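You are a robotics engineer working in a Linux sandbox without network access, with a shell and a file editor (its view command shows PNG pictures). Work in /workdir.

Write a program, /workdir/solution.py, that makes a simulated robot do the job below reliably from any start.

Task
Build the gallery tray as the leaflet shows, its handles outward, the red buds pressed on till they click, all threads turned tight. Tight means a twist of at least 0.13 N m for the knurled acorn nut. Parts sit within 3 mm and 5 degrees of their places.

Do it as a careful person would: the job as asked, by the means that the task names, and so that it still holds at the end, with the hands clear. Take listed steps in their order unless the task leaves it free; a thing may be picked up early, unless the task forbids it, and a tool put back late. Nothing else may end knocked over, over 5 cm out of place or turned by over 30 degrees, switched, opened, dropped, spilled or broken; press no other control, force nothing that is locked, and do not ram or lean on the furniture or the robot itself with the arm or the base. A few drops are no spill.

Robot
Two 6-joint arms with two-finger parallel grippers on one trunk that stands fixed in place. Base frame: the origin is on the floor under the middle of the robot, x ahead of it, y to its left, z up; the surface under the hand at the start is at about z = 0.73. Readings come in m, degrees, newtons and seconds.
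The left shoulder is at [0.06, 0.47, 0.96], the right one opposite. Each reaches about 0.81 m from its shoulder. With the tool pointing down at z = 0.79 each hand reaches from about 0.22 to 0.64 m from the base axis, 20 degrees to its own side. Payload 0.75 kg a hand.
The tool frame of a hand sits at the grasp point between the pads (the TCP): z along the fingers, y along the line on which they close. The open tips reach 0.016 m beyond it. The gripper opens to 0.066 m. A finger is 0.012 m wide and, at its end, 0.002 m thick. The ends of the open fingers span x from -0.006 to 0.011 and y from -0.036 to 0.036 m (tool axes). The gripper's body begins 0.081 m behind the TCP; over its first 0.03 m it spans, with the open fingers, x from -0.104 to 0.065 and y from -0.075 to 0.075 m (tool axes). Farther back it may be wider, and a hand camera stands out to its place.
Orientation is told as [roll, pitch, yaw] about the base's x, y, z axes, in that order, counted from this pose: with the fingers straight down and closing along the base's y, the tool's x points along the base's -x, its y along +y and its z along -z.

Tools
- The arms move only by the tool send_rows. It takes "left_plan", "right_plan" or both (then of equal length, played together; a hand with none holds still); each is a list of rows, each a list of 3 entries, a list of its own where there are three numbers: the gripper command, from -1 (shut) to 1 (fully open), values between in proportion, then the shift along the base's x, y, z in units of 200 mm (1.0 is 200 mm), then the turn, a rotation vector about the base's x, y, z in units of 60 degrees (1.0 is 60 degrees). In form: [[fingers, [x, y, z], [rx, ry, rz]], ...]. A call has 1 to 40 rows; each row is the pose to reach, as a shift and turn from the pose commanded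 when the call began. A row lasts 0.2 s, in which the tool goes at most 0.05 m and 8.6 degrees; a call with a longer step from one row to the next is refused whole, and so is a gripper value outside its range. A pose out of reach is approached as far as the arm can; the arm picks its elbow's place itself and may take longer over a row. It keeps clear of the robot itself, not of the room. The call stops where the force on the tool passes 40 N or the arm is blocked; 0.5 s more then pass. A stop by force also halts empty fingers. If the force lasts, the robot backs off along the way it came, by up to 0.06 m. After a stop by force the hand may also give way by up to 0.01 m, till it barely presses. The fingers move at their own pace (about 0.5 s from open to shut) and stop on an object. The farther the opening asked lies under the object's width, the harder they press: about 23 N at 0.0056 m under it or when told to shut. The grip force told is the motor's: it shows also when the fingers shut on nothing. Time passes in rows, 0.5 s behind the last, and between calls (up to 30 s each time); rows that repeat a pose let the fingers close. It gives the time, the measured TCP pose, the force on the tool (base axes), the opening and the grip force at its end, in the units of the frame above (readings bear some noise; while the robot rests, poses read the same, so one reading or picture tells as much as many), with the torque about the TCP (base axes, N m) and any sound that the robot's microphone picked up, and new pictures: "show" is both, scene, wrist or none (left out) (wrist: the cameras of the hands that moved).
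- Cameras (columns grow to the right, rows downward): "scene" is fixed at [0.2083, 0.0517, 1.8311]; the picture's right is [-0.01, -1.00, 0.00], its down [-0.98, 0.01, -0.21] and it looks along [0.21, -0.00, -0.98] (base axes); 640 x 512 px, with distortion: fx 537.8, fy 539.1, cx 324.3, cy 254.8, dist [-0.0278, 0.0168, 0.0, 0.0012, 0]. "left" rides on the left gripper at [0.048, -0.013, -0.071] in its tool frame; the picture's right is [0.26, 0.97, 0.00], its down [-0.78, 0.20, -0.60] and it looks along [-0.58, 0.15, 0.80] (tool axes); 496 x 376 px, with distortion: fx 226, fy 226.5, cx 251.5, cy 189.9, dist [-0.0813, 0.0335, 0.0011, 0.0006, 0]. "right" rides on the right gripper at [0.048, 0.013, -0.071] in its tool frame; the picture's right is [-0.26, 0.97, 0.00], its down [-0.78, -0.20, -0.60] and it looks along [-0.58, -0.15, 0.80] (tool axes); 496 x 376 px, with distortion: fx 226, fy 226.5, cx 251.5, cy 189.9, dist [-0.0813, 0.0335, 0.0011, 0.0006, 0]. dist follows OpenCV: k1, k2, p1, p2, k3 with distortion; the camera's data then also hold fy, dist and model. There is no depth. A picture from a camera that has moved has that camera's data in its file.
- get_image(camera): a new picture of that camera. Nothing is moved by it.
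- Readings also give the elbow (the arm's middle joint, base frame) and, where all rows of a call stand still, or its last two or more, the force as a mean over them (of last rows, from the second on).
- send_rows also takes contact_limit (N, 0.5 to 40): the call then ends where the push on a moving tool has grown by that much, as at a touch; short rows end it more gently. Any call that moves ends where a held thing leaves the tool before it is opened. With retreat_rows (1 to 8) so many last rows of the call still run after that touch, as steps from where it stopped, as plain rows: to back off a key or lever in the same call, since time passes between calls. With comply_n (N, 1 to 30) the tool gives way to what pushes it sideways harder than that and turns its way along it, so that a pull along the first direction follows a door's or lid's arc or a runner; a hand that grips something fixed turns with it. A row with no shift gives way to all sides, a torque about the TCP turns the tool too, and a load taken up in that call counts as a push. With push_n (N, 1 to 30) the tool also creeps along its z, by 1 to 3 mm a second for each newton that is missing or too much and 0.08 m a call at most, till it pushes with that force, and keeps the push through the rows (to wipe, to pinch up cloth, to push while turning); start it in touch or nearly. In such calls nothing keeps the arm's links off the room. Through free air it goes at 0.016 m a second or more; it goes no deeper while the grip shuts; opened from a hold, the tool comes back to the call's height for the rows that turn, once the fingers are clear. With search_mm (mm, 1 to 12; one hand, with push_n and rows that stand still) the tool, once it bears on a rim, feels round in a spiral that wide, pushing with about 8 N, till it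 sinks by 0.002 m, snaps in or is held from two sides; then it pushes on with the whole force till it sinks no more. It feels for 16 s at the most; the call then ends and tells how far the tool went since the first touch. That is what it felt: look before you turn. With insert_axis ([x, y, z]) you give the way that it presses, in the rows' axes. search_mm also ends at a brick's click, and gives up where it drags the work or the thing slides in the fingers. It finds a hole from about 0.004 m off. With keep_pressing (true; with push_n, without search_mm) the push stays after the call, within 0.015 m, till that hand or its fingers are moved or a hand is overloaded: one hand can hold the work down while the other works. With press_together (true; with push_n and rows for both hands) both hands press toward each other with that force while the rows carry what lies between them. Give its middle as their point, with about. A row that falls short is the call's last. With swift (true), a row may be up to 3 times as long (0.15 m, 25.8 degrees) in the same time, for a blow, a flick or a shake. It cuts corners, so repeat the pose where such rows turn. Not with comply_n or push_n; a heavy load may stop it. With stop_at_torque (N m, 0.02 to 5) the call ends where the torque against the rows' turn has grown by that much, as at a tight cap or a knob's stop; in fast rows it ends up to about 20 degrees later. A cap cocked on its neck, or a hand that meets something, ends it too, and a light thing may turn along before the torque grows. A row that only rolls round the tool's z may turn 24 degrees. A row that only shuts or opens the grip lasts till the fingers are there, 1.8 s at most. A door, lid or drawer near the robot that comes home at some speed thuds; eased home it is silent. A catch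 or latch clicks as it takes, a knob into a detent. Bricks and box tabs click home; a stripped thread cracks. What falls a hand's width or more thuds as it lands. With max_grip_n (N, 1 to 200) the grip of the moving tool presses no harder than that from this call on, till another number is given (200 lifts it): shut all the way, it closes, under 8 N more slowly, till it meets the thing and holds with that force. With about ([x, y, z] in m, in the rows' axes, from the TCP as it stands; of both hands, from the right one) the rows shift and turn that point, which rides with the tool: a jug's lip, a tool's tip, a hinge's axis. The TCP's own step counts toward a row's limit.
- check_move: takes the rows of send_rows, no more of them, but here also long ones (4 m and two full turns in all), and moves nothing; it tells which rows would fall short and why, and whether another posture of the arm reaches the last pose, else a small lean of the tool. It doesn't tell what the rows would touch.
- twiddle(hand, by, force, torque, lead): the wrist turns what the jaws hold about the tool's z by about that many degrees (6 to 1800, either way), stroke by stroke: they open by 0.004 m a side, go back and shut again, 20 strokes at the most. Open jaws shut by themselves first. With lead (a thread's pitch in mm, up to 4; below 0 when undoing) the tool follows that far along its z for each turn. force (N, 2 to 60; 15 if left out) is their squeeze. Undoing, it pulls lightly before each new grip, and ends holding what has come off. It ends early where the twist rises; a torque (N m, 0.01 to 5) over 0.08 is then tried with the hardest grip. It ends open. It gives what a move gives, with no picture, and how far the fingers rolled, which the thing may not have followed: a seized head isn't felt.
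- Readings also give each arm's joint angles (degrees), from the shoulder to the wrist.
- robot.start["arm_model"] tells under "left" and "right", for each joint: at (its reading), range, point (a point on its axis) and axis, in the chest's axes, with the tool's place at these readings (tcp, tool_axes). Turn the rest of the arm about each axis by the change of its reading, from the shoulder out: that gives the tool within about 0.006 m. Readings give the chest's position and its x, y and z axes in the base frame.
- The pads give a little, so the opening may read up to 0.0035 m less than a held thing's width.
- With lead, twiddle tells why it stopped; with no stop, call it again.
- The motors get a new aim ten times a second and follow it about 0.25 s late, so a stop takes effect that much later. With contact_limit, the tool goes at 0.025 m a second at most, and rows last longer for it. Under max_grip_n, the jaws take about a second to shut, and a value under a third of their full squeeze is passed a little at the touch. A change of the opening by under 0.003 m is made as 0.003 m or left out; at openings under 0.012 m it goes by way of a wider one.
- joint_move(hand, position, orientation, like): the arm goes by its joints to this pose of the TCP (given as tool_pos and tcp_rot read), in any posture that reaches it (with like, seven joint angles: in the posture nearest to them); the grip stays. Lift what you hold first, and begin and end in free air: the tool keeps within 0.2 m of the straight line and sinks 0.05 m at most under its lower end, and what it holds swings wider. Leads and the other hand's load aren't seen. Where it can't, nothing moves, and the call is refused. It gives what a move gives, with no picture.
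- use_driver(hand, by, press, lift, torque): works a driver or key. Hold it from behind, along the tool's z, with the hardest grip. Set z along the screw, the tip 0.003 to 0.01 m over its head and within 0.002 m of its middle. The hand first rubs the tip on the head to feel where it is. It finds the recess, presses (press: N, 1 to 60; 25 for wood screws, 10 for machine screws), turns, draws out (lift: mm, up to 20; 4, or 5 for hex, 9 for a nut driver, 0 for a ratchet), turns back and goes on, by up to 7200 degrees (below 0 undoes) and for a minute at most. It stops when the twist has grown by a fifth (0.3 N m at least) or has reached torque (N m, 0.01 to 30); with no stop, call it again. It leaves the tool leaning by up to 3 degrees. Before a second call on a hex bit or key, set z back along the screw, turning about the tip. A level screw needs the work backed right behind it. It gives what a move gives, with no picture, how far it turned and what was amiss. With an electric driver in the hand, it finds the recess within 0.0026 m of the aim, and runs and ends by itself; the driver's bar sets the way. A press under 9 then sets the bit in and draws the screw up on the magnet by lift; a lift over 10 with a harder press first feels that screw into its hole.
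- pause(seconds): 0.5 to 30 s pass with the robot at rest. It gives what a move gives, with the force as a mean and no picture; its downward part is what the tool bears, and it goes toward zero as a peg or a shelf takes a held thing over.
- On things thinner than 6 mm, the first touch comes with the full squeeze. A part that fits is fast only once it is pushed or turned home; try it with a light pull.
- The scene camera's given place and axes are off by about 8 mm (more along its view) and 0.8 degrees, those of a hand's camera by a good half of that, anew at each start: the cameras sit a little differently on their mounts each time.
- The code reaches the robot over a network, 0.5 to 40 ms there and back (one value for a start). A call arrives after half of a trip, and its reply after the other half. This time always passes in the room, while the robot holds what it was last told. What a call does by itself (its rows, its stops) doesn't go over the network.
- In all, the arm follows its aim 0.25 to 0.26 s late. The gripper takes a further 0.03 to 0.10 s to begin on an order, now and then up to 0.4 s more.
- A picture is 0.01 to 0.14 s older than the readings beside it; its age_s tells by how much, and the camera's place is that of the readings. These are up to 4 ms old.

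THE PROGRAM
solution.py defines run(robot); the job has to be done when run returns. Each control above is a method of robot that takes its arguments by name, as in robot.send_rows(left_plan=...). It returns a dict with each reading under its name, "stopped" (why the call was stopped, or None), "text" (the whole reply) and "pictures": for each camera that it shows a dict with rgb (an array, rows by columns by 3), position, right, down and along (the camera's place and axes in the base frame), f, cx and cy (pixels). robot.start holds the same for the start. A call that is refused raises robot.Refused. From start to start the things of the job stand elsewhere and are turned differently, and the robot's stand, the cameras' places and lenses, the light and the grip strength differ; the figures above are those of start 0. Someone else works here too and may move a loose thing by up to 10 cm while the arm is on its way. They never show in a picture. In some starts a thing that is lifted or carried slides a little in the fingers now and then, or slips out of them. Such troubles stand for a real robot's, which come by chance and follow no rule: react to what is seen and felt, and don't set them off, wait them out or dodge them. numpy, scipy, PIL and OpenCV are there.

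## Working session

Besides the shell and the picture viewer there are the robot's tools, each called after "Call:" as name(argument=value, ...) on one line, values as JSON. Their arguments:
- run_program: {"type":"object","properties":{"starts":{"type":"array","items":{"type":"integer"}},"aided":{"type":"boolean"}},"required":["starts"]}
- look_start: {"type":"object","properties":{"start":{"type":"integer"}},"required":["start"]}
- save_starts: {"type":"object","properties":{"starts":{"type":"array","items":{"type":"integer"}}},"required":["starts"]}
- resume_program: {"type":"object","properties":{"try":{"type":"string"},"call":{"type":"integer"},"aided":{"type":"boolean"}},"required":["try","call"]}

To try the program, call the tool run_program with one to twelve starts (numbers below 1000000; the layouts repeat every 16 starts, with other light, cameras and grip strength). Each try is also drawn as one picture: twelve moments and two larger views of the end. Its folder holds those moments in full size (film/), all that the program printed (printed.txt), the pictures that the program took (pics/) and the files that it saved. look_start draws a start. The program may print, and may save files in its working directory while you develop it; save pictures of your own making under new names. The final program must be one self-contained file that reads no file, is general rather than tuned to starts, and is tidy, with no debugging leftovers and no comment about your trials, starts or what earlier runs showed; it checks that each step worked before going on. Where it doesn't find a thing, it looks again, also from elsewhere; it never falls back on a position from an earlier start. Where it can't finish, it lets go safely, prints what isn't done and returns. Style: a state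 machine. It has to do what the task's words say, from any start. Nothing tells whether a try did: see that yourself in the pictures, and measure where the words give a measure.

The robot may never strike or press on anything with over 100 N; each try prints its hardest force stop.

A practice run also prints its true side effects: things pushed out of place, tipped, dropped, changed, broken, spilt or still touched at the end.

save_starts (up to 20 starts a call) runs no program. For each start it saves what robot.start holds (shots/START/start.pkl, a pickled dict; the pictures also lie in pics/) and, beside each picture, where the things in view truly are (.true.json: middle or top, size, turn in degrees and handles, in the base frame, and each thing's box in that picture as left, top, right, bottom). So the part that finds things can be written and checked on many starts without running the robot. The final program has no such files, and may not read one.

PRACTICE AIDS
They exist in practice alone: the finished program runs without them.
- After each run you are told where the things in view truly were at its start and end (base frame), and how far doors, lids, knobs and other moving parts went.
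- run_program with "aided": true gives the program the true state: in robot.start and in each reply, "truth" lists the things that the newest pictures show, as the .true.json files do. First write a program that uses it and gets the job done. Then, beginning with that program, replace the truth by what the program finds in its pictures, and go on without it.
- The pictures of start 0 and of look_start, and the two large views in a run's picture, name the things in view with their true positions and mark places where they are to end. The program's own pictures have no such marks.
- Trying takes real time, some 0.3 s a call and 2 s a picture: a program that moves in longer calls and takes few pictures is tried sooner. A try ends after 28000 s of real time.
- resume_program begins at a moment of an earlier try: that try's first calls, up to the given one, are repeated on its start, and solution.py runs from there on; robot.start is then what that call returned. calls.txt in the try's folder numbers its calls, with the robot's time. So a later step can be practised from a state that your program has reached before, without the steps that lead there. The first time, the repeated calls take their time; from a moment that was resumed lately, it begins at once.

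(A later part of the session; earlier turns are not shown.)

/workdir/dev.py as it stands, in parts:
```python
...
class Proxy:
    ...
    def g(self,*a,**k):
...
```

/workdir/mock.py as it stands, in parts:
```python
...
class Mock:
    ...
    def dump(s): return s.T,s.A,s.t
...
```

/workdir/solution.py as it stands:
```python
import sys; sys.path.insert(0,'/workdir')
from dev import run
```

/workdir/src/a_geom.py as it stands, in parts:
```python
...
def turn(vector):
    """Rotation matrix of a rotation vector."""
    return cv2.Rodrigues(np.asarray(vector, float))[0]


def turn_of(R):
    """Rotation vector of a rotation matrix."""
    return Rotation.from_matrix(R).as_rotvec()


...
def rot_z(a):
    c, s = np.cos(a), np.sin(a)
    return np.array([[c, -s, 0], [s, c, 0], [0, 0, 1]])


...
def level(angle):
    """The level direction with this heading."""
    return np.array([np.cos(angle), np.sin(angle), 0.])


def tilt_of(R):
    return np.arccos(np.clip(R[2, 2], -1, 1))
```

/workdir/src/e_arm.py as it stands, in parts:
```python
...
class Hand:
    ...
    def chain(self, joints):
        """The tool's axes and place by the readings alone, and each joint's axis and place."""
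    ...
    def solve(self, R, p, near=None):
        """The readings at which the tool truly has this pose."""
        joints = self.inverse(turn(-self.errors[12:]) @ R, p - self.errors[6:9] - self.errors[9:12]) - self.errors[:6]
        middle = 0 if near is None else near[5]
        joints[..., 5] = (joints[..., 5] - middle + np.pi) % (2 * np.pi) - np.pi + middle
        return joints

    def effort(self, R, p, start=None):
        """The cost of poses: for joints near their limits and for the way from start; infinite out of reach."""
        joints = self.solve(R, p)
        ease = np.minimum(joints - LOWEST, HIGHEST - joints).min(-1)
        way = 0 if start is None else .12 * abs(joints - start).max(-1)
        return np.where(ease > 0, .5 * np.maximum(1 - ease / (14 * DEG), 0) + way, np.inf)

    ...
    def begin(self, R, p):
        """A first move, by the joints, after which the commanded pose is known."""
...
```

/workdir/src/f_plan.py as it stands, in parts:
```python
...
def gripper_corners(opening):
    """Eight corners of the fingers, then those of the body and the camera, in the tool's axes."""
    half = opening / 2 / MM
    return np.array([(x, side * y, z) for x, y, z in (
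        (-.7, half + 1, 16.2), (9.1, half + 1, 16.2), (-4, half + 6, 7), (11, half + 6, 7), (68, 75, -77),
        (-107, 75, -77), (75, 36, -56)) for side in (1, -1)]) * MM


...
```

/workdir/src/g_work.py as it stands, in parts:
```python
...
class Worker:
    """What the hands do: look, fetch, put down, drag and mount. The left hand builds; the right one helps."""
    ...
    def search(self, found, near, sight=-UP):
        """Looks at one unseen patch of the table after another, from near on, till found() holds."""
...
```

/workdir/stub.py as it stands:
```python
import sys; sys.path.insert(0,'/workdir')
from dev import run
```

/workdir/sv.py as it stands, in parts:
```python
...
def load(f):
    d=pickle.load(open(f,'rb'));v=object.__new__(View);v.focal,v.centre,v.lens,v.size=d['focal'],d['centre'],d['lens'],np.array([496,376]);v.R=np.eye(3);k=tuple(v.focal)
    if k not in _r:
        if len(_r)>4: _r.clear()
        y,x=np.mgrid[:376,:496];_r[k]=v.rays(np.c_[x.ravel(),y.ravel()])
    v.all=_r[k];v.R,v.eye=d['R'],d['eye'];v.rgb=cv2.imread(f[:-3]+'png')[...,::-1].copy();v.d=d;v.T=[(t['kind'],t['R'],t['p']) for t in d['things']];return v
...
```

View /workdir/runs/032_start23/film.png

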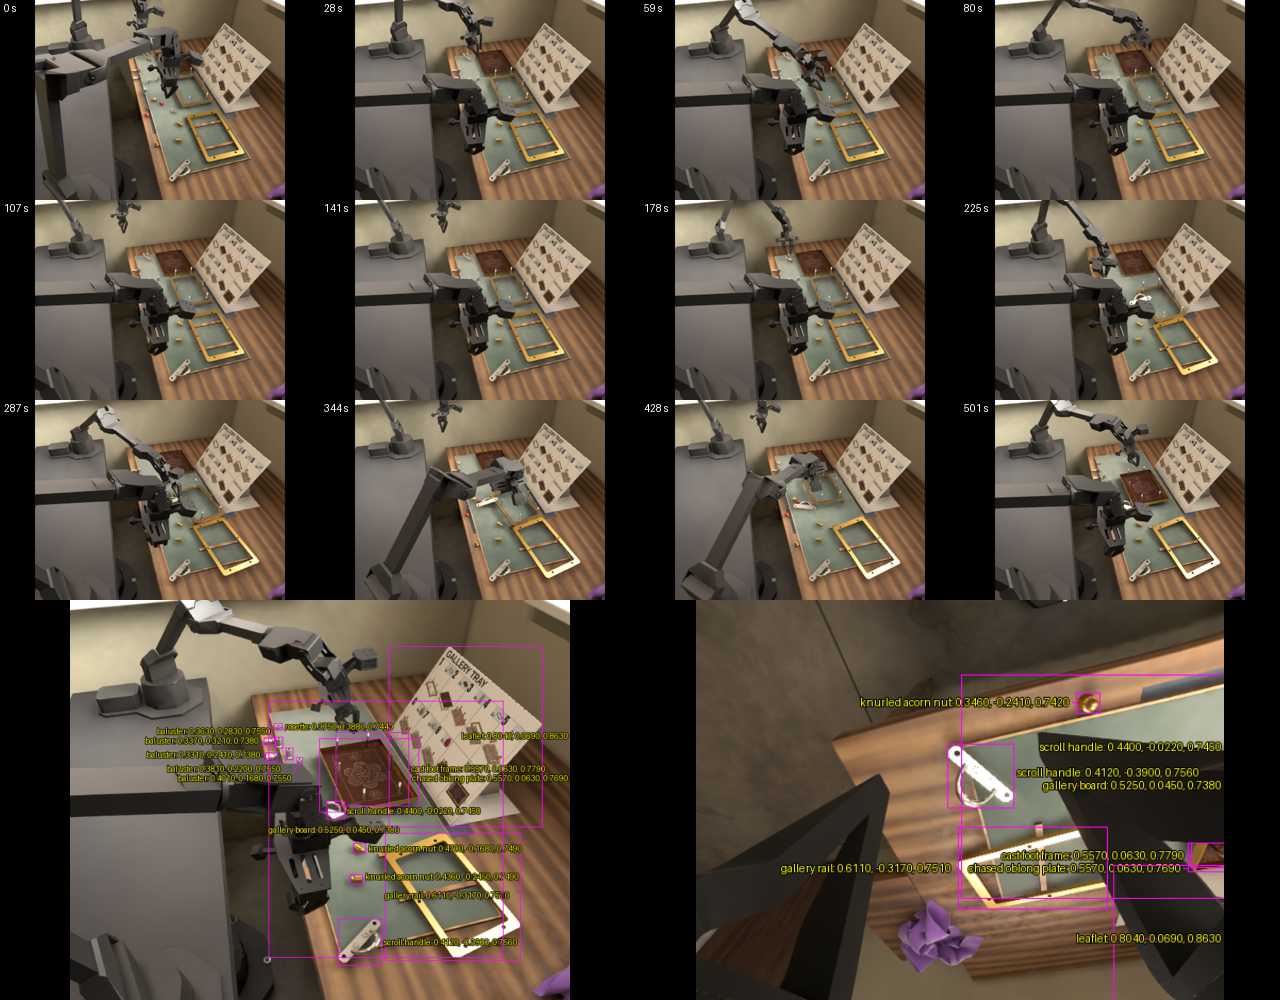

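```bash
cd /workdir && ./tt 032_start23 76 92 170 | cut -c1-160; python - <<'E'
import pickle,numpy as np
np.set_printoptions(precision=3,suppress=True,linewidth=200)
R=pickle.load(open('runs/032_start23/rows.pkl','rb'))
for n,k,r in R:
    if n in(103,104,105,106):
        rows=k['left_plan'];print(n,len(rows),r['left_tool_pos'],r['left_force'],r['left_opening'],np.array([x[1] for x in rows])[::4,2]*200)
E
rm v/m.png; ls runs/032_start23/snap | tr '\n' ' ' | grep -o "00[89][0-9].png"| tr '\n' ' '
```

```text
 76 160.5 go l 2 [453.6 501.2 795.1] miss [-0.7 -2.7 -0.7] [-0.1 -0.1 -0.4] op28.1 Fz2
 77 160.5 look l 77 plat:0.62/143 | 
 78 161.6 go l 1 [453.5 501.2 793.7] miss [-0.3 -3.9 -0.8] [-0.1 0.2 -0.4] op28.1 Fz2
 79 163.2 go l 1 [453.5 501.2 761.5] miss [1.7 -3.8 2.4] [-0.3 -0.3 -0.6] op28.1 Fz5
 80 164.2 go l 1 [453.5 501.2 761.5] miss [-0.3 -3.5 0.2] [0. -0.2 -0.6] op28.1 Fz2
 85 168.9 line_up 3.8 [-0.1 -3.8 0. ] h4.1
 87 171.0 sink 756.5 miss -0.2 off [1.8 -2.8 -0.3] op28.1 Fz5
 88 172.0 fingers [] -> 18.3
 88 172.0 put_down [left]
 89 175.4 go l 3 [458.3 471.8 778.2] miss [-0.1 10.3 -1.2] [0.4 0. 1.3] op18.3 Fz1
 90 175.4 look l 90 plat:0.96/102 hand*:0.56/175 | handle[0.9 -0.1 -0.9]t1/0
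 91 176.8 go l 1 [458.4 472.6 777.3] miss [0.7 7.6 -0.1] [0.5 -0. 0.9] op18.3 Fz1
 92 178.1 go l 1 [458.4 472.6 760.8] miss [-1.5 3.9 -2.2] [0. 0.1 0.5] op18.3 Fz1
103 1 [0.4604, 0.4764, 0.7569] [1.0, 0.8, 3.4] 0.0183 [0]
104 31 [0.5286, 0.1917, 0.8501] [-7.8, 4.6, -0.1] 0.0183 [ 22.848 100.967  97.346  97.693  98.064  98.453  98.855  99.275]
105 29 [0.4274, -0.0438, 0.85] [-0.3, 1.6, -0.6] 0.0 [  0.107   0.522   0.984   1.374   1.734   2.057 -16.584 -77.755]
106 1 [0.4269, -0.0439, 0.8499] [-0.5, 0.6, 0.1] 0.0059 [0]
0090.png 0096.png 0098.png 
```

```bash
cd /workdir && cat > rr.py <<'E'
"""rr.py run a b: readings"""
import pickle,numpy as np,sys
np.set_printoptions(precision=1,suppress=True,linewidth=200)
for n,k,r in pickle.load(open(f'runs/{sys.argv[1]}/rows.pkl','rb')):
    if int(sys.argv[2])<=n<=int(sys.argv[3]):
        h='left' if 'left_plan' in k or k.get('hand')=='left' else 'right';rows=k.get(h+'_plan',[[0,[0]*3]])
        print(n,h[0],len(rows),'d',np.array(rows[-1][1])*200,'p',np.array(r[h+'_tool_pos'])*1e3,'rot',np.array(r[h+'_tcp_rot']),'F',np.array(r[h+'_force']),'q',np.delete(r[h+'_joint angles'],2))
E
python rr.py 032_start23 76 84; python rr.py 032_start25 464 473;./tt 032_start25 440 470 140; cat /tmp/l5.log
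```

```text
76 l 19 d [174.2  29.1 -60.4] p [453.  494.8 795.7] rot [ 0.8 25.4 86.9] F [-0.3  0.2  1.8] q [-15.4  30.5 104.6  28.5  57.8  53.1]
78 l 2 d [5.1 8.5 2.5] p [453.5 494.8 795. ] rot [ 1.2 25.5 87.4] F [-3.4 -3.8  2.2] q [-15.4  30.7 104.3  28.4  58.   53.6]
79 l 5 d [  1.3   1.  -32.1] p [455.7 494.7 766.1] rot [ 0.6 25.7 87. ] F [-4.3 -5.8  4.9] q [-15.4  34.8 104.1  30.2  54.3  50.7]
80 l 2 d [-7.  -0.2 -3.7] p [453.7 495.  763.9] rot [ 0.8 25.4 87. ] F [ 2.5 -3.3  2.3] q [-15.4  34.9 104.5  29.9  53.9  50.7]
81 l 2 d [6.4 2.7 4. ] p [454.  495.1 762.8] rot [ 0.9 25.3 87.8] F [-1.8 -5.6 -1.6] q [-15.4  35.  104.6  30.   53.6  51.3]
82 l 2 d [1.  1.3 0.3] p [455.2 495.2 762.8] rot [ 0.7 25.1 88. ] F [-1.4 -6.3 -1. ] q [-15.3  35.  104.6  30.2  53.2  51.5]
83 l 2 d [0.7 1.2 0.2] p [455.4 495.1 762.8] rot [ 0.7 25.1 88.1] F [-1.9 -5.7 -0.1] q [-15.3  35.  104.6  30.2  53.2  51.5]
84 l 2 d [-0.9  1.1  0.3] p [455.7 495.1 762.9] rot [ 0.7 25.1 88.3] F [ 1.2 -6.1 -1.5] q [-15.3  35.  104.5  30.2  53.2  51.7]
464 l 5 d [-3.9 -8.2 50.2] p [343.2 228.3 814.2] rot [  9.1 -43.3  23.3] F [ 0.7  1.1 -3.9] q [ 62.1  27.1 116.8 -53.5  58.6 127.3]
465 l 19 d [ -0.7  40.4 -18.3] p [346.3 262.2 806.3] rot [11.6 -5.6 50.1] F [ 0.7 -0.3  1.5] q [ 39.1  24.2 109.8  -6.6  57.7  93.9]
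467 l 13 d [ -7.5 -11.2  -0.2] p [338.5 250.6 806.2] rot [ 9.4 -3.5 47.3] F [-0.3 -1.2  1.8] q [ 40.3  23.  111.3  -4.6  55.   90.8]
469 l 4 d [  1.1 -11.6   5.9] p [337.3 241.7 805.1] rot [ 7.3 -1.4 48. ] F [ 3.8 -4.1 -1.8] q [ 40.3  22.8 111.8  -1.9  52.7  89.7]
471 l 4 d [-0.7 -1.4 -1. ] p [336.7 239.8 803.9] rot [ 6.1 -0.6 46. ] F [ 2.2 -3.1 -2.3] q [ 40.3  22.3 112.7  -1.2  51.   87.1]
472 l 5 d [-14.5   9.4 -30.5] p [330.1 244.2 785.6] rot [ 4.3 -0.2 44.8] F [ 2.4 -2.1 13. ] q [ 40.2  23.  116.5  -0.7  44.8  85.5]
473 l 3 d [ 5.1 -7.5 -3.1] p [335.6 237.6 784.1] rot [ 2.6  0.1 43.5] F [ 1.3  0.7 11.8] q [ 40.2  23.5 115.9  -0.2  43.2  83.8]
 440 615.3 forget [nut@[289 113 744]]
 440 615.3 look l 440 nut:0.09/16X | 
 441 620.1 go l 3 [303.2 38.3 771.8] miss [17. -10.6 18.3] [1.3 -2.6 9.7] op30.1 Fz2
 442 620.1 add nut@[289 114 744] t124
 442 620.1 look l 442 fing*:0.42/53X | 
 443 622.3 go l 1 [302.4 38.5 772.5] miss [16.5 -13.4 15.1] [-0. -1.7 5.6] op30.1 Fz-3
 444 622.3 forget [rosette@[323 -24 735]]
 444 622.3 look l 444 rose:0.12/51X | 
 445 624.6 go l 1 [303.3 38.6 771.5] miss [5.2 -0.8 8. ] [1. -1.4 4.7] op30.1 Fz1
 446 624.6 look l 446 fing*:0.40/50X | 
 447 626.5 go l 1 [303.3 38.7 771.5] miss [3.5 -1. 5.4] [0.5 -0.8 3.4] op30.1 Fz2
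 448 628.0 go l 1 [303.3 38.7 750.8] miss [1.2 2.3 5.9] [-0.2 -1. 2.1] op30.1 Fz1
 449 629.1 go l 1 [303.3 38.7 750.8] miss [-1.7 4.8 2.1] [0.4 -0.4 1.7] op30.1 Fz2
 454 633.7 line_up 1.7 [-0.6 1.6 0. ] h-0.0
 454 633.7 sink 745.8 miss 0.4 off [-0.6 1.6 -0. ] op30.2 Fz-1
 455 634.6 fingers [] -> 14.6
 455 634.6 put_down [left]
 456 640.9 go l 3 [349.3 221.4 789.4] miss [-6.5 -37.1 29.1] [-0. 10.1 -8.8] op14.6 Fz2
 457 640.9 look l 457 plat:0.88/15 fram:0.10/15X hand:0.38/155X balu*:0.37/44X | frame[-2. 1.9 -0. ]t0/0 baluster[0.9 -0.8 -0.7]t27/
 458 644.7 go l 3 [349.7 220.9 789.4] miss [-5.1 -20.4 18.1] [-0.6 6.3 -6.6] op14.6 Fz2
 459 644.7 look l 459 plat:0.58/22 fram:0.14/17X hand:0.43/112X balu*:0.33/51X | frame[-2. 1.9 -0. ]t0/0 baluster[1. -0. -0.3]t23/
 460 646.4 go l 1 [349.3 221.3 807.7] miss [-4.1 -17.5 14. ] [0.3 6. -4.6] op14.6 Fz-4
 461 648.5 go l 1 [349.3 221.3 771.4] miss [-17.3 7.3 6.4] [-0.2 5.4 -2.8] op14.6 Fz2
 462 651.0 go l 1 [349.3 221.3 765.4] miss [-14.9 8.1 1.9] [-0.7 3.8 -2.4] T op14.6 Fz6
 463 652.0 fingers [0.0246] -> 24.5
 464 653.5 go l 1 [334.7 228.9 800.7] miss [-3.7 -7.1 7.9] [0.6 3.3 -2. ] op24.5 Fz-4
 464 653.5 ===== baluster
 464 653.5 grasp [baluster@[339 233 740],[left]]
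 465 657.9 go l 3 [340.8 234.7 798.2] miss [2.2 19. 7.8] [9.2 2.7 8.6] op30.6 Fz2
 466 657.9 look l 466 plat:0.55/125 fram:0.10/42X hand:0.50/58X balu:0.13/33X balu:0.13/26X | frame[-1.6 1.8 -0. ]t0/0
 467 661.3 go l 3 [333.8 231.2 798.2] miss [1.4 11.7 7.7] [6.3 2.3 5.7] op30.6 Fz2
 468 661.3 look l 468 plat:0.78/123 fram:0.20/46X hand:0.49/50X balu:0.13/32X balu:0.00/47X | frame[-1.5 1.7 -0. ]t0/0
 469 662.9 go l 1 [333.9 231.1 798.2] miss [0.4 3.4 7. ] [3.3 2.2 6.3] op30.6 Fz-2
 470 662.9 look l 470 plat:0.76/131 fram:0.07/30X balu:0.08/19X balu:0.01/47X | frame[-1.4 1.6 -0. ]t0/0
032_start16 124 28
032_start17 216 60
```

```bash
cd /workdir && cat > xcm.py <<'E'
from dev import *
def run(robot):
    w=Worker(robot);h=w.left;h.begin(DOWN,np.array([.33,.3,.95]));R0,p0=h.aim
    def chk(P):
        rows=[[1,((p-p0)/.2).tolist(),(turn_of(R@R0.T)/60/DEG).tolist()] for R,p in P]
        t=time.time();r=robot.check_move(left_plan=rows);return r,time.time()-t
    R,p=h.chain(np.array([68,15,133,-62,38,-55])*DEG)[:2];print(p,R)
    r,t=chk([(R,p-.05*UP)]);print(t,r)
    r,t=chk([(R,p+z*UP) for z in(.06,.03,0,-.02,-.05)]);print(t,r['text'])
    r,t=chk([(DOWN,np.array([x,.1,.77])) for x in(.3,.26,.22,.18,.14)]);print(t,r['text'])
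E
echo "import sys; sys.path.insert(0,'/workdir')
from xcm import run" > solution.py; python - <<'E'
from dev import *
R=Rotation.from_euler('xyz',[.8,25.4,86.9],degrees=True).as_matrix()@DOWN;p=np.array([.453,.4948,.7957+0])
print((gripper_corners(.028)@R.T+p)[8:]*1e3,(p-.2*R[:,2])*1e3,(p-.27*R[:,2])*1e3)
E
```

```text
[[377.7 470.9 895.4]
 [527.4 461.9 893.5]
 [386.2 628.7 820.3]
 [535.9 619.7 818.4]
 [415.5 453.3 878.9]
 [487.3 448.9 878. ]] [460.4 580.3 976.3] [ 463.   610.2 1039.6]
```

Call:
run_program(starts=[16], aided=true)

```text
start 16: the program ran to its end; ended at 2 s after 4 calls; force stops 0; side effects: none; picture: runs/033_start16/film.png
truly, at the start (base frame, m): cast foot frame middle [0.54, 0.045, 0.779], turned -90.0 degrees; chased oblong plate middle [0.54, 0.338, 0.747], turned -90.0 degrees; baluster middle [0.403, 0.175, 0.755], turned -90.0 degrees; baluster middle [0.349, 0.185, 0.755], turned 39.0 degrees; baluster middle [0.427, 0.282, 0.755], turned -90.0 degrees; baluster middle [0.285, 0.18, 0.738], turned 89.0 degrees; baluster middle [0.335, 0.08, 0.755], turned -31.0 degrees; baluster middle [0.349, 0.455, 0.755], turned 113.0 degrees; gallery rail middle [0.54, -0.252, 0.751], turned -90.0 degrees; scroll handle middle [0.372, -0.306, 0.756], turned -90.0 degrees; scroll handle middle [0.372, 0.396, 0.756], turned 90.0 degrees; rosette middle [0.391, -0.095, 0.744], turned -135.0 degrees; rosette middle [0.329, 0.135, 0.744], turned -148.0 degrees; knurled acorn nut middle [0.314, -0.144, 0.749], turned 62.0 degrees; knurled acorn nut middle [0.377, -0.253, 0.749], turned -16.0 degrees; knurled acorn nut middle [0.288, -0.021, 0.739], turned -105.0 degrees
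truly, at the end (base frame, m): cast foot frame middle [0.54, 0.045, 0.779], turned -90.0 degrees; chased oblong plate middle [0.54, 0.338, 0.747], turned -90.0 degrees; baluster middle [0.403, 0.175, 0.755], turned -90.0 degrees; baluster middle [0.349, 0.185, 0.755], turned 39.0 degrees; baluster middle [0.427, 0.282, 0.755], turned -90.0 degrees; baluster middle [0.285, 0.18, 0.738], turned 89.0 degrees; baluster middle [0.335, 0.08, 0.755], turned -31.0 degrees; baluster middle [0.349, 0.455, 0.755], turned 113.0 degrees; gallery rail middle [0.54, -0.252, 0.751], turned -90.0 degrees; scroll handle middle [0.372, -0.306, 0.756], turned -90.0 degrees; scroll handle middle [0.372, 0.396, 0.756], turned 90.0 degrees; rosette middle [0.391, -0.095, 0.744], turned -135.0 degrees; rosette middle [0.329, 0.135, 0.744], turned -148.0 degrees; knurled acorn nut middle [0.314, -0.144, 0.749], turned 62.0 degrees; knurled acorn nut middle [0.377, -0.253, 0.749], turned -16.0 degrees; knurled acorn nut middle [0.288, -0.021, 0.739], turned -105.0 degrees
 0, 'foot_top_z': [0.74, 0.754]}, {'name': 'baluster', 'centre': [0.403, 0.175, 0.755], 'size': [0.017, 0.017, 0.03], 'yaw': -90.0, 'tilt': 0, 'foot_top_z': [0.74, 0.77]}, {'name': 'baluster', 'centre': [0.349, 0.185, 0.755], 'size': [0.017, 0.017, 0.03], 'yaw': 39.0, 'tilt': 0, 'foot_top_z': [0.74, 0.77]}, {'name': 'baluster', 'centre': [0.427, 0.282, 0.755], 'size': [0.017, 0.017, 0.03], 'yaw': -90.0, 'tilt': 0, 'foot_top_z': [0.74, 0.77]}, {'name': 'baluster', 'centre': [0.285, 0.18, 0.738], 'size': [0.017, 0.017, 0.03], 'yaw': 89.0, 'tilt': 90, 'foot_top_z': [0.727, 0.749]}, {'name': 'baluster', 'centre': [0.335, 0.08, 0.755], 'size': [0.017, 0.017, 0.03], 'yaw': -31.0, 'tilt': 0, 'foot_top_z': [0.74, 0.77]}, {'name': 'baluster',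 'centre': [0.349, 0.455, 0.755], 'size': [0.017, 0.017, 0.03], 'yaw': 113.0, 'tilt': 0, 'foot_top_z': [0.74, 0.77]}, {'name': 'gallery rail', 'centre': [0.54, -0.252, 0.751], 'size': [0.248, 0.158, 0.008], 'yaw': -90.0, 'tilt': 0, 'foot_top_z': [0.747, 0.755]}, {'name': 'scroll handle', 'centre': [0.372, -0.306, 0.756], 'size': [0.049, 0.108, 0.033], 'yaw': -90.0, 'tilt': 0, 'foot_top_z': [0.74, 0.773]}, {'name': 'scroll handle', 'centre': [0.372, 0.396, 0.756], 'size': [0.049, 0.108, 0.033], 'yaw': 90.0, 'tilt': 0, 'foot_top_z': [0.74, 0.773]}, {'name': 'rosette', 'centre': [0.391, -0.095, 0.744], 'size': [0.024, 0.024, 0.008], 'yaw': -135.0, 'tilt': 0, 'foot_top_z': [0.74, 0.748]}, {'name': 'rosette', 'centre': [0.329, 0.135, 0.744], 'size': [0.024, 0.024, 0.008], 'yaw': -148.0, 'tilt': 0, 'foot_top_z': [0.74, 0.748]}, {'name': 'knurled acorn nut', 'centre': [0.314, -0.144, 0.749], 'size': [0.019, 0.019, 0.024], 'yaw': 62.0, 'tilt': 86, 'foot_top_z': [0.736, 0.762]}, {'name': 'knurled acorn nut', 'centre': [0.377, -0.253, 0.749], 'size': [0.019, 0.019, 0.024], 'yaw': -16.0, 'tilt': 90, 'foot_top_z': [0.737, 0.761]}, {'name': 'knurled acorn nut', 'centre': [0.288, -0.021, 0.739], 'size': [0.019, 0.019, 0.024], 'yaw': -105.0, 'tilt': 90, 'foot_top_z': [0.73, 0.749]}], 'pictures': {}}
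0.19414997100830078 left hand would fall short: row 4, 5 (row 4: the arm would meet the robot's body; short by 0.022 m and 0.0 degrees; no clear posture reaches the last pose from here; it does with the tool turned by [-2.0, 30.0, 0.0] degrees about the base axes)
0.15996623039245605 left hand would fall short: row 4, 5 (row 4: the arm would meet the robot's body; short by 0.026 m and 0.0 degrees; no clear posture reaches the last pose from here)
```

```bash
cd /workdir && cat > xcm.py <<'E'
from dev import *
def run(robot):
    w=Worker(robot);rng=np.random.default_rng(0);out=[]
    for h in(w.left,w.right):
      h.begin(DOWN,np.array([.36,-h.sign*.3,.9]));R0,p0=h.aim;m=len(out)
      if h is w.left: w.right.begin(DOWN,np.array([.31,-.42,.95]))
      while len(out)<m+(420 if h is w.left else 60):
        R=turn(level(rng.uniform(0,6.3))*rng.uniform(0,52)*DEG)@rot_z(rng.uniform(-150,150)*DEG)@DOWN;y,z=-h.sign*rng.uniform(-.1,.5),.745+.2*rng.random()**2
        P=[np.array([x,y,z]) for x in np.arange(.42,.15,-.03)];E=[h.effort(R,p) for p in P]
        if not np.isfinite(E[:5]).all() or abs(h.solve(R,P[0])[5])>140*DEG: continue
        rows=[[1,((p-p0)/.2).tolist(),(turn_of(R@R0.T)/60/DEG).tolist()] for p in P]
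        try: out.append((h.side,R,P,E,robot.check_move(**{h.side+'_plan':rows})['text']))
        except robot.Refused as e: print(e);break
      h.begin(DOWN,np.array([.31,-h.sign*.42,.95]))
    pickle.dump(out,open('cm.pkl','wb'))
E
```

```text
(no output)
```

Call:
run_program(starts=[16], aided=true)

```text
start 16: the program ran to its end; ended at 15 s after 485 calls; force stops 0; side effects: none; picture: runs/034_start16/film.png
truly, at the start (base frame, m): cast foot frame middle [0.54, 0.045, 0.779], turned -90.0 degrees; chased oblong plate middle [0.54, 0.338, 0.747], turned -90.0 degrees; baluster middle [0.403, 0.175, 0.755], turned -90.0 degrees; baluster middle [0.349, 0.185, 0.755], turned 39.0 degrees; baluster middle [0.427, 0.282, 0.755], turned -90.0 degrees; baluster middle [0.285, 0.18, 0.738], turned 89.0 degrees; baluster middle [0.335, 0.08, 0.755], turned -31.0 degrees; baluster middle [0.349, 0.455, 0.755], turned 113.0 degrees; gallery rail middle [0.54, -0.252, 0.751], turned -90.0 degrees; scroll handle middle [0.372, -0.306, 0.756], turned -90.0 degrees; scroll handle middle [0.372, 0.396, 0.756], turned 90.0 degrees; rosette middle [0.391, -0.095, 0.744], turned -135.0 degrees; rosette middle [0.329, 0.135, 0.744], turned -148.0 degrees; knurled acorn nut middle [0.314, -0.144, 0.749], turned 62.0 degrees; knurled acorn nut middle [0.377, -0.253, 0.749], turned -16.0 degrees; knurled acorn nut middle [0.288, -0.021, 0.739], turned -105.0 degrees
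truly, at the end (base frame, m): cast foot frame middle [0.54, 0.045, 0.779], turned -90.0 degrees; chased oblong plate middle [0.54, 0.338, 0.747], turned -90.0 degrees; baluster middle [0.403, 0.175, 0.755], turned -90.0 degrees; baluster middle [0.349, 0.185, 0.755], turned 39.0 degrees; baluster middle [0.427, 0.282, 0.755], turned -90.0 degrees; baluster middle [0.285, 0.18, 0.738], turned 89.0 degrees; baluster middle [0.335, 0.08, 0.755], turned -31.0 degrees; baluster middle [0.349, 0.455, 0.755], turned 113.0 degrees; gallery rail middle [0.54, -0.252, 0.751], turned -90.0 degrees; scroll handle middle [0.372, -0.306, 0.756], turned -90.0 degrees; scroll handle middle [0.372, 0.396, 0.756], turned 90.0 degrees; rosette middle [0.391, -0.095, 0.744], turned -135.0 degrees; rosette middle [0.329, 0.135, 0.744], turned -148.0 degrees; knurled acorn nut middle [0.314, -0.144, 0.749], turned 62.0 degrees; knurled acorn nut middle [0.377, -0.253, 0.749], turned -16.0 degrees; knurled acorn nut middle [0.288, -0.021, 0.739], turned -105.0 degrees
```

```bash
cd /workdir && cp stub.py solution.py && cat > cm2.py <<'E'
from dev import *
import re
from mock import Arm
D=pickle.load(open('runs/034_start16/cm.pkl','rb'))
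print(Counter(re.sub(r'[-\d.,]+','',d[4])[:110] for d in D).most_common(8))
B=[];OK=[]
for side,R,P,E,t in D:
    m=re.search(r"row (\d+): the arm would meet the robot's body; short by ([\d.]+) m and ([\d.]+)",t)
    if m and int(m[1])>1 and float(m[3])<.5 and float(m[2])<.031 and np.isfinite(E[int(m[1])-1]): B.append((side,R,P[int(m[1])-1]+[float(m[2]),0,0]))
    m=re.search(r"\(row (\d+):",t);n=int(m[1])-1 if m else len(P);OK+=[(side,R,p) for p,e in zip(P[:n],E) if np.isfinite(e)]
pickle.dump((B,OK),open('v/cm.pkl','wb'));print(len(B),len(OK))
C=np.array([(x,y,z) for x,y,z in((65,75,-81),(65,-75,-81),(-104,75,-81),(-104,-75,-81),(75,0,-70),(0,0,-200),(0,0,16))])*MM
for side,R,p in sorted(B,key=lambda b:-b[2][0])[::6]: W=C@R.T+p;k=W[:,0].argmin();print(side[0],np.round(p*1e3),'tilt%.0f'%(tilt_of(R@DOWN)/DEG),k,np.round(W[k]*1e3),np.round(R[0],2))
E
python cm2.py
```

```text
[("left hand would fall short: row    (row : the arm would meet the robot's body; short by  m and  degrees; no cl", 145), ('every row is in reach', 95), ("left hand would fall short: row   (row : the arm would meet the robot's body; short by  m and  degrees; no cle", 78), ("left hand would fall short: row     (row : the arm would meet the robot's body; short by  m and  degrees; no c", 67), ("left hand would fall short: row      (row : the arm would meet the robot's body; short by  m and  degrees; no ", 20), ("right hand would fall short: row    (row : the arm would meet the robot's body; short by  m and  degrees; no c", 19), ("left hand would fall short: row  (row : the arm would meet the robot's body; short by  m and  degrees; no clea", 15), ("right hand would fall short: row   (row : the arm would meet the robot's body; short by  m and  degrees; no cl", 14)]
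326 3590
r [ 326. -103.  745.] tilt42 2 [ 175. -102.  734.] [ 0.6 -0.5  0.6]
l [305. 210. 776.] tilt44 5 [166. 198. 919.] [0.2 0.7 0.7]
l [288.  62. 745.] tilt25 1 [186. 122. 795.] [-0.   0.9  0.4]
l [280. 118. 752.] tilt28 0 [156. 108. 783.] [-0.6 -0.7  0.4]
l [278. 473. 795.] tilt48 1 [156. 456. 829.] [-0.7  0.4  0.6]
l [267. 458. 766.] tilt37 1 [149. 424. 803.] [-0.7  0.7  0.3]
l [262. 435. 747.] tilt40 0 [146. 476. 783.] [-0.7 -0.7  0.2]
l [258.   8. 823.] tilt35 3 [108. -16. 816.] [0.6 0.6 0.6]
l [255. 132. 746.] tilt13 0 [177.  55. 811.] [-0.1 -1.  -0. ]
l [253. 454. 759.] tilt12 2 [179. 572. 819.] [ 0. -1. -0.]
l [250. 277. 758.] tilt33 1 [153. 249. 836.] [-0.5  0.9 -0. ]
r [ 249. -388.  761.] tilt25 0 [ 162. -459.  823.] [-0.3 -0.9 -0.1]
l [246. 170. 784.] tilt35 0 [132. 161. 841.] [-0.8 -0.6  0.3]
l [245. 311. 762.] tilt13 0 [136. 335. 826.] [-0.8 -0.5  0.2]
l [244. 416. 795.] tilt10 1 [142. 449. 865.] [-0.5  0.9  0.1]
l [244. 140. 772.] tilt6 1 [143. 138. 851.] [-0.6  0.8  0. ]
l [239. 152. 759.] tilt7 3 [112. 121. 837.] [0.7 0.7 0. ]
l [237. 384. 745.] tilt28 3 [160. 266. 800.] [ 0.2  0.9 -0.2]
l [237. 187. 769.] tilt8 3 [143. 101. 851.] [ 0.3  0.9 -0.1]
l [236. 248. 763.] tilt10 3 [126. 215. 861.] [ 0.5  0.8 -0.1]
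l [235. 118. 767.] tilt9 0 [148. 119. 861.] [-0.6 -0.8 -0.1]
l [234. 231. 775.] tilt2 0 [140. 250. 860.] [-0.8 -0.6 -0. ]
l [233.  60. 792.] tilt9 0 [132.  89. 865.] [-0.9 -0.5  0.1]
l [231. 332. 778.] tilt15 0 [144. 368. 865.] [-0.8 -0.7 -0.1]
l [230. 455. 757.] tilt8 0 [141. 490. 841.] [-0.8 -0.6 -0.1]
l [229. -15. 752.] tilt35 1 [156.  57. 830.] [-0.5  0.8 -0.3]
r [ 228. -258.  783.] tilt15 3 [ 147. -342.  880.] [ 0.3  0.9 -0.2]
l [226. 429. 797.] tilt14 2 [142. 511. 893.] [ 0.3 -0.9 -0.2]
r [ 226. -306.  823.] tilt3 0 [ 128. -335.  901.] [-0.4 -0.9  0. ]
l [225.  62. 767.] tilt10 0 [139.  90. 857.] [-0.9 -0.4 -0. ]
r [224.  16. 768.] tilt23 0 [149.  -3. 870.] [-0.7 -0.6 -0.2]
l [222.  98. 819.] tilt9 1 [128. 116. 904.] [-0.6  0.8 -0.1]
l [221.  90. 801.] tilt19 0 [153.  85. 910.] [-0.5 -0.8 -0.3]
l [221. 338. 771.] tilt7 0 [140. 378. 862.] [-0.9 -0.4 -0.1]
l [220. 145. 781.] tilt19 1 [138. 145. 880.] [-0.8  0.5 -0.1]
l [219. 242. 830.] tilt20 1 [134. 220. 923.] [-0.6  0.8 -0.1]
r [ 219. -290.  816.] tilt30 2 [ 140. -277.  945.] [ 0.4 -0.9 -0.3]
l [217. 119. 805.] tilt28 3 [166.   8. 895.] [ 0.2  0.9 -0.4]
l [216. 390. 763.] tilt16 1 [147. 344. 860.] [-0.8  0.5 -0.3]
l [215. 237. 816.] tilt48 6 [204. 241. 806.] [ 0.1  0.7 -0.7]
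l [214. 265. 799.] tilt47 3 [176. 149. 888.] [ 0.4  0.7 -0.6]
l [209. 306. 746.] tilt46 6 [198. 302. 735.] [-0.1  0.7 -0.7]
l [208. 483. 881.] tilt24 3 [ 125.  447. 1002.] [ 0.3  0.9 -0.2]
l [206. 313. 860.] tilt32 1 [101. 354. 922.] [-0.1  0.9  0.4]
l [205. 253. 769.] tilt37 3 [137. 215. 900.] [ 0.7  0.5 -0.5]
l [203. 490. 782.] tilt39 1 [188. 452. 903.] [-0.8  0.2 -0.6]
l [200. 113. 826.] tilt30 0 [157. 206. 904.] [-0.9 -0.2 -0.4]
l [199. 100. 818.] tilt28 1 [124.  89. 921.] [-1.   0.2 -0.1]
l [196. 121. 839.] tilt24 1 [110. 108. 934.] [-0.9  0.3  0. ]
r [ 195. -364.  835.] tilt4 4 [ 122. -362.  907.] [-1.   0.1 -0. ]
l [194. 467. 910.] tilt1 1 [107. 514. 992.] [-0.2  1.  -0. ]
l [185.  10. 867.] tilt51 1 [138.  51. 979.] [-0.9  0.2 -0.4]
l [178.  48. 867.] tilt46 1 [ 96.  75. 962.] [-0.9  0.3 -0. ]
l [166. 357. 866.] tilt28 3 [ 55. 256. 890.] [0.3 0.9 0.1]
l [157. 424. 929.] tilt31 3 [ 42. 336. 977.] [ 0.5  0.8 -0. ]
```

```bash
cd /workdir && cat > cm3.py <<'E'
from dev import *
from scipy.optimize import least_squares
B,OK=pickle.load(open('v/cm.pkl','rb'));RB,PB=np.array([b[1] for b in B]),np.array([b[2] for b in B]);RO,PO=np.array([b[1] for b in OK]),np.array([b[2] for b in OK])
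def gap(x,R,P):
    S=x[2:].reshape(-1,4);W=np.einsum('nij,kj->nki',R,S[:,:3])+P[:,None]*1e3;dx,dz=W[...,0]-x[0],W[...,2]-x[1]
    return (np.hypot(np.maximum(dx,0),np.maximum(dz,0))+np.minimum(np.maximum(dx,dz),0)-S[:,3]).min(1)
x0=np.r_[110,900,np.array([(40,50,-100,40),(40,-50,-100,40),(-80,0,-100,40),(80,0,-110,30),(0,0,-200,50),(0,0,-20,30)]).ravel()]
r=least_squares(lambda x:np.r_[gap(x,RB,PB),np.minimum(gap(x,RO,PO),0),(x-x0)*.03],x0,loss='soft_l1',f_scale=3);x=r.x;g=gap(x,RB,PB)
print(x[:2],'\n',x[2:].reshape(-1,4),np.percentile(g,[0,5,25,50,75,95,99,100]),np.percentile(gap(x,RO,PO),[0,.2,1]))
for k in np.argsort(-g)[:8]: print(B[k][0],g[k].round(),PB[k]*1e3,RB[k][0]*10)
E
python cm3.py
```

```text
[139.2 821.9] 
 [[   1.5   30.5  -37.1   71.8]
 [  -0.3  -31.4  -40.5   73.3]
 [ -83.2  -20.7  -31.9   19.6]
 [  59.5  -15.4  -82.5   44.1]
 [ -16.3    5.6 -106.5  107.5]
 [  15.     0.9   82.6    0.5]] [-28.8  -8.1  -2.4   0.7   5.8  25.3  59.6  70. ] [-25.   -8.1  -2.9]
right 70.0 [ 203.  -481.5  923.8] [-6.6  6.8  3.1]
left 65.0 [225.  421.  934.9] [ 6.9 -6.3  3.6]
left 63.0 [168.  471.2 938.9] [-5.3  8.3 -1.8]
left 61.0 [163.  418.2 937.5] [6.9 6.4 3.3]
left 56.0 [184.  480.1 925.6] [3.9 9.2 0.1]
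left 51.0 [194.  467.  910.3] [-2.3  9.7 -0.1]
left 50.0 [175.  487.8 934.7] [-9.3  3.6  0.7]
left 49.0 [197.  441.9 905. ] [-4.7 -8.8 -0. ]
```

```bash
cd /workdir && cat > cm3.py <<'E'
from dev import *
from scipy.optimize import least_squares
B,OK=pickle.load(open('v/cm.pkl','rb'));B=[b for b in B if b[2][2]<.87];OK=[b for b in OK if b[2][2]<.87];RB,PB=np.array([b[1] for b in B]),np.array([b[2] for b in B]);RO,PO=np.array([b[1] for b in OK]),np.array([b[2] for b in OK])
def gap(x,R,P):
    S=x[5:].reshape(-1,4);W=np.einsum('nij,kj->nki',R,S[:,:3])+P[:,None]*1e3;dx,dz=W[...,0]-x[0],W[...,2]-x[1]
    box=lambda dx,dz:np.hypot(np.maximum(dx,0),np.maximum(dz,0))+np.minimum(np.maximum(dx,dz),0)
    return (np.minimum(box(dx,dz),box(np.hypot(W[...,0],W[...,1]*x[4]/100)-x[2],W[...,2]-x[3]))-S[:,3]).min(1)
x0=np.r_[110,900,150,850,100,np.array([(40,50,-100,30),(40,-50,-100,30),(-80,0,-100,30),(80,0,-110,30),(0,0,-200,50),(0,0,-20,30)]).ravel()]
r=least_squares(lambda x:np.r_[gap(x,RB,PB),np.minimum(gap(x,RO,PO),0),(x-x0)*.06],x0,loss='soft_l1',f_scale=3);x=r.x;g=gap(x,RB,PB)
print(x[:5],'\n',x[5:].reshape(-1,4),np.percentile(g,[0,5,25,50,75,95,99,100]),np.percentile(gap(x,RO,PO),[0,.2,1]))
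for k in np.argsort(-g)[:8]: print(B[k][0],g[k].round(),PB[k]*1e3,RB[k][0]*10)
E
python cm3.py
```

```text
[154.7 825.9 157.7 818.5  97.1] 
 [[   1.5   29.8  -39.4   57.4]
 [  -1.9  -28.3  -37.1   59.4]
 [ -80.    -0.  -100.    30. ]
 [  49.8  -15.8  -83.    37. ]
 [ -17.     6.8 -107.4   91.6]
 [  14.4   21.6   69.9   -7.4]] [-12.5  -7.   -2.4   0.5   4.8  13.1  17.6  24.7] [-18.   -9.4  -2.6]
left 25.0 [207.  449.1 858. ] [-5.7  6.5 -5. ]
left 25.0 [226.  438.2 863.1] [ 4.3 -8.9  1.6]
left 20.0 [322.   33.6 753.7] [7.2 5.3 4.5]
left 18.0 [209.  101.  828.7] [-6.9  5.  -5.2]
left 16.0 [286.  330.3 792. ] [-5.3  6.7  5.3]
left 16.0 [215.  237.  816.4] [ 1.   7.  -7.1]
left 16.0 [216.  304.  809.6] [-2.8  6.5 -7. ]
left 15.0 [258.  434.  768.5] [-3.   9.5  0.7]
```

```bash
cd /workdir && cat > cm3.py <<'E'
from dev import *
from scipy.optimize import minimize
B,OK=pickle.load(open('v/cm.pkl','rb'));B=[b for b in B if b[2][2]<.9 and b[2][0]>.2];RB,PB=np.array([b[1] for b in B]),np.array([b[2] for b in B])*1e3
def gap(x):
    S=np.array([(x[2],x[3],x[4],0),(x[2],-x[3],x[4],0),(x[5],x[6],x[7],0),(x[5],-x[6],x[7],0),(0,0,x[8],x[9]),(x[10],0,x[11],0)]);W=np.einsum('nij,kj->nki',RB,S[:,:3])+PB[:,None]
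    return (W[...,0]-S[:,3]-x[0]-x[1]*np.exp(-(W[...,1]/x[12])**2)+x[13]*np.maximum(W[...,2]-x[14],0)).min(1)
x0=np.array([150,30,68,75,-77,-107,75,-77,-200,40,90,-80,150,.4,850.]);sc=np.r_[[1]*13,200,1]
f=lambda x:(lambda g:np.mean(np.where(g>0,15*g,-g)))(gap(x))+2e-4*(((x-x0)*sc)**2).sum()
best=x0
for _ in range(8): best=minimize(f,best+np.random.normal(size=15)*3/sc,method='Powell').x if _==0 else min([best,minimize(f,best+np.random.normal(size=15)*8/sc,method='Powell').x],key=f)
print(len(B),np.round(best,2).tolist(),np.percentile(gap(best),[0,5,25,50,75,95,99,100]),np.percentile(gap(x0),[0,5,25,50,75,95,99,100]))
E
python cm3.py
```

```text
277 [213.5, 1.04, -0.37, 21.34, -16.2, -1.7, 45.3, -85.78, -138.88, 29.53, 30.91, -85.38, 147.97, 0.56, 865.92] [-57.1 -28.6 -12.2  -7.   -2.9   0.    5.7  22.2] [-73.1 -49.2 -21.6  -4.8   8.   44.6  64.1  89.6]
```

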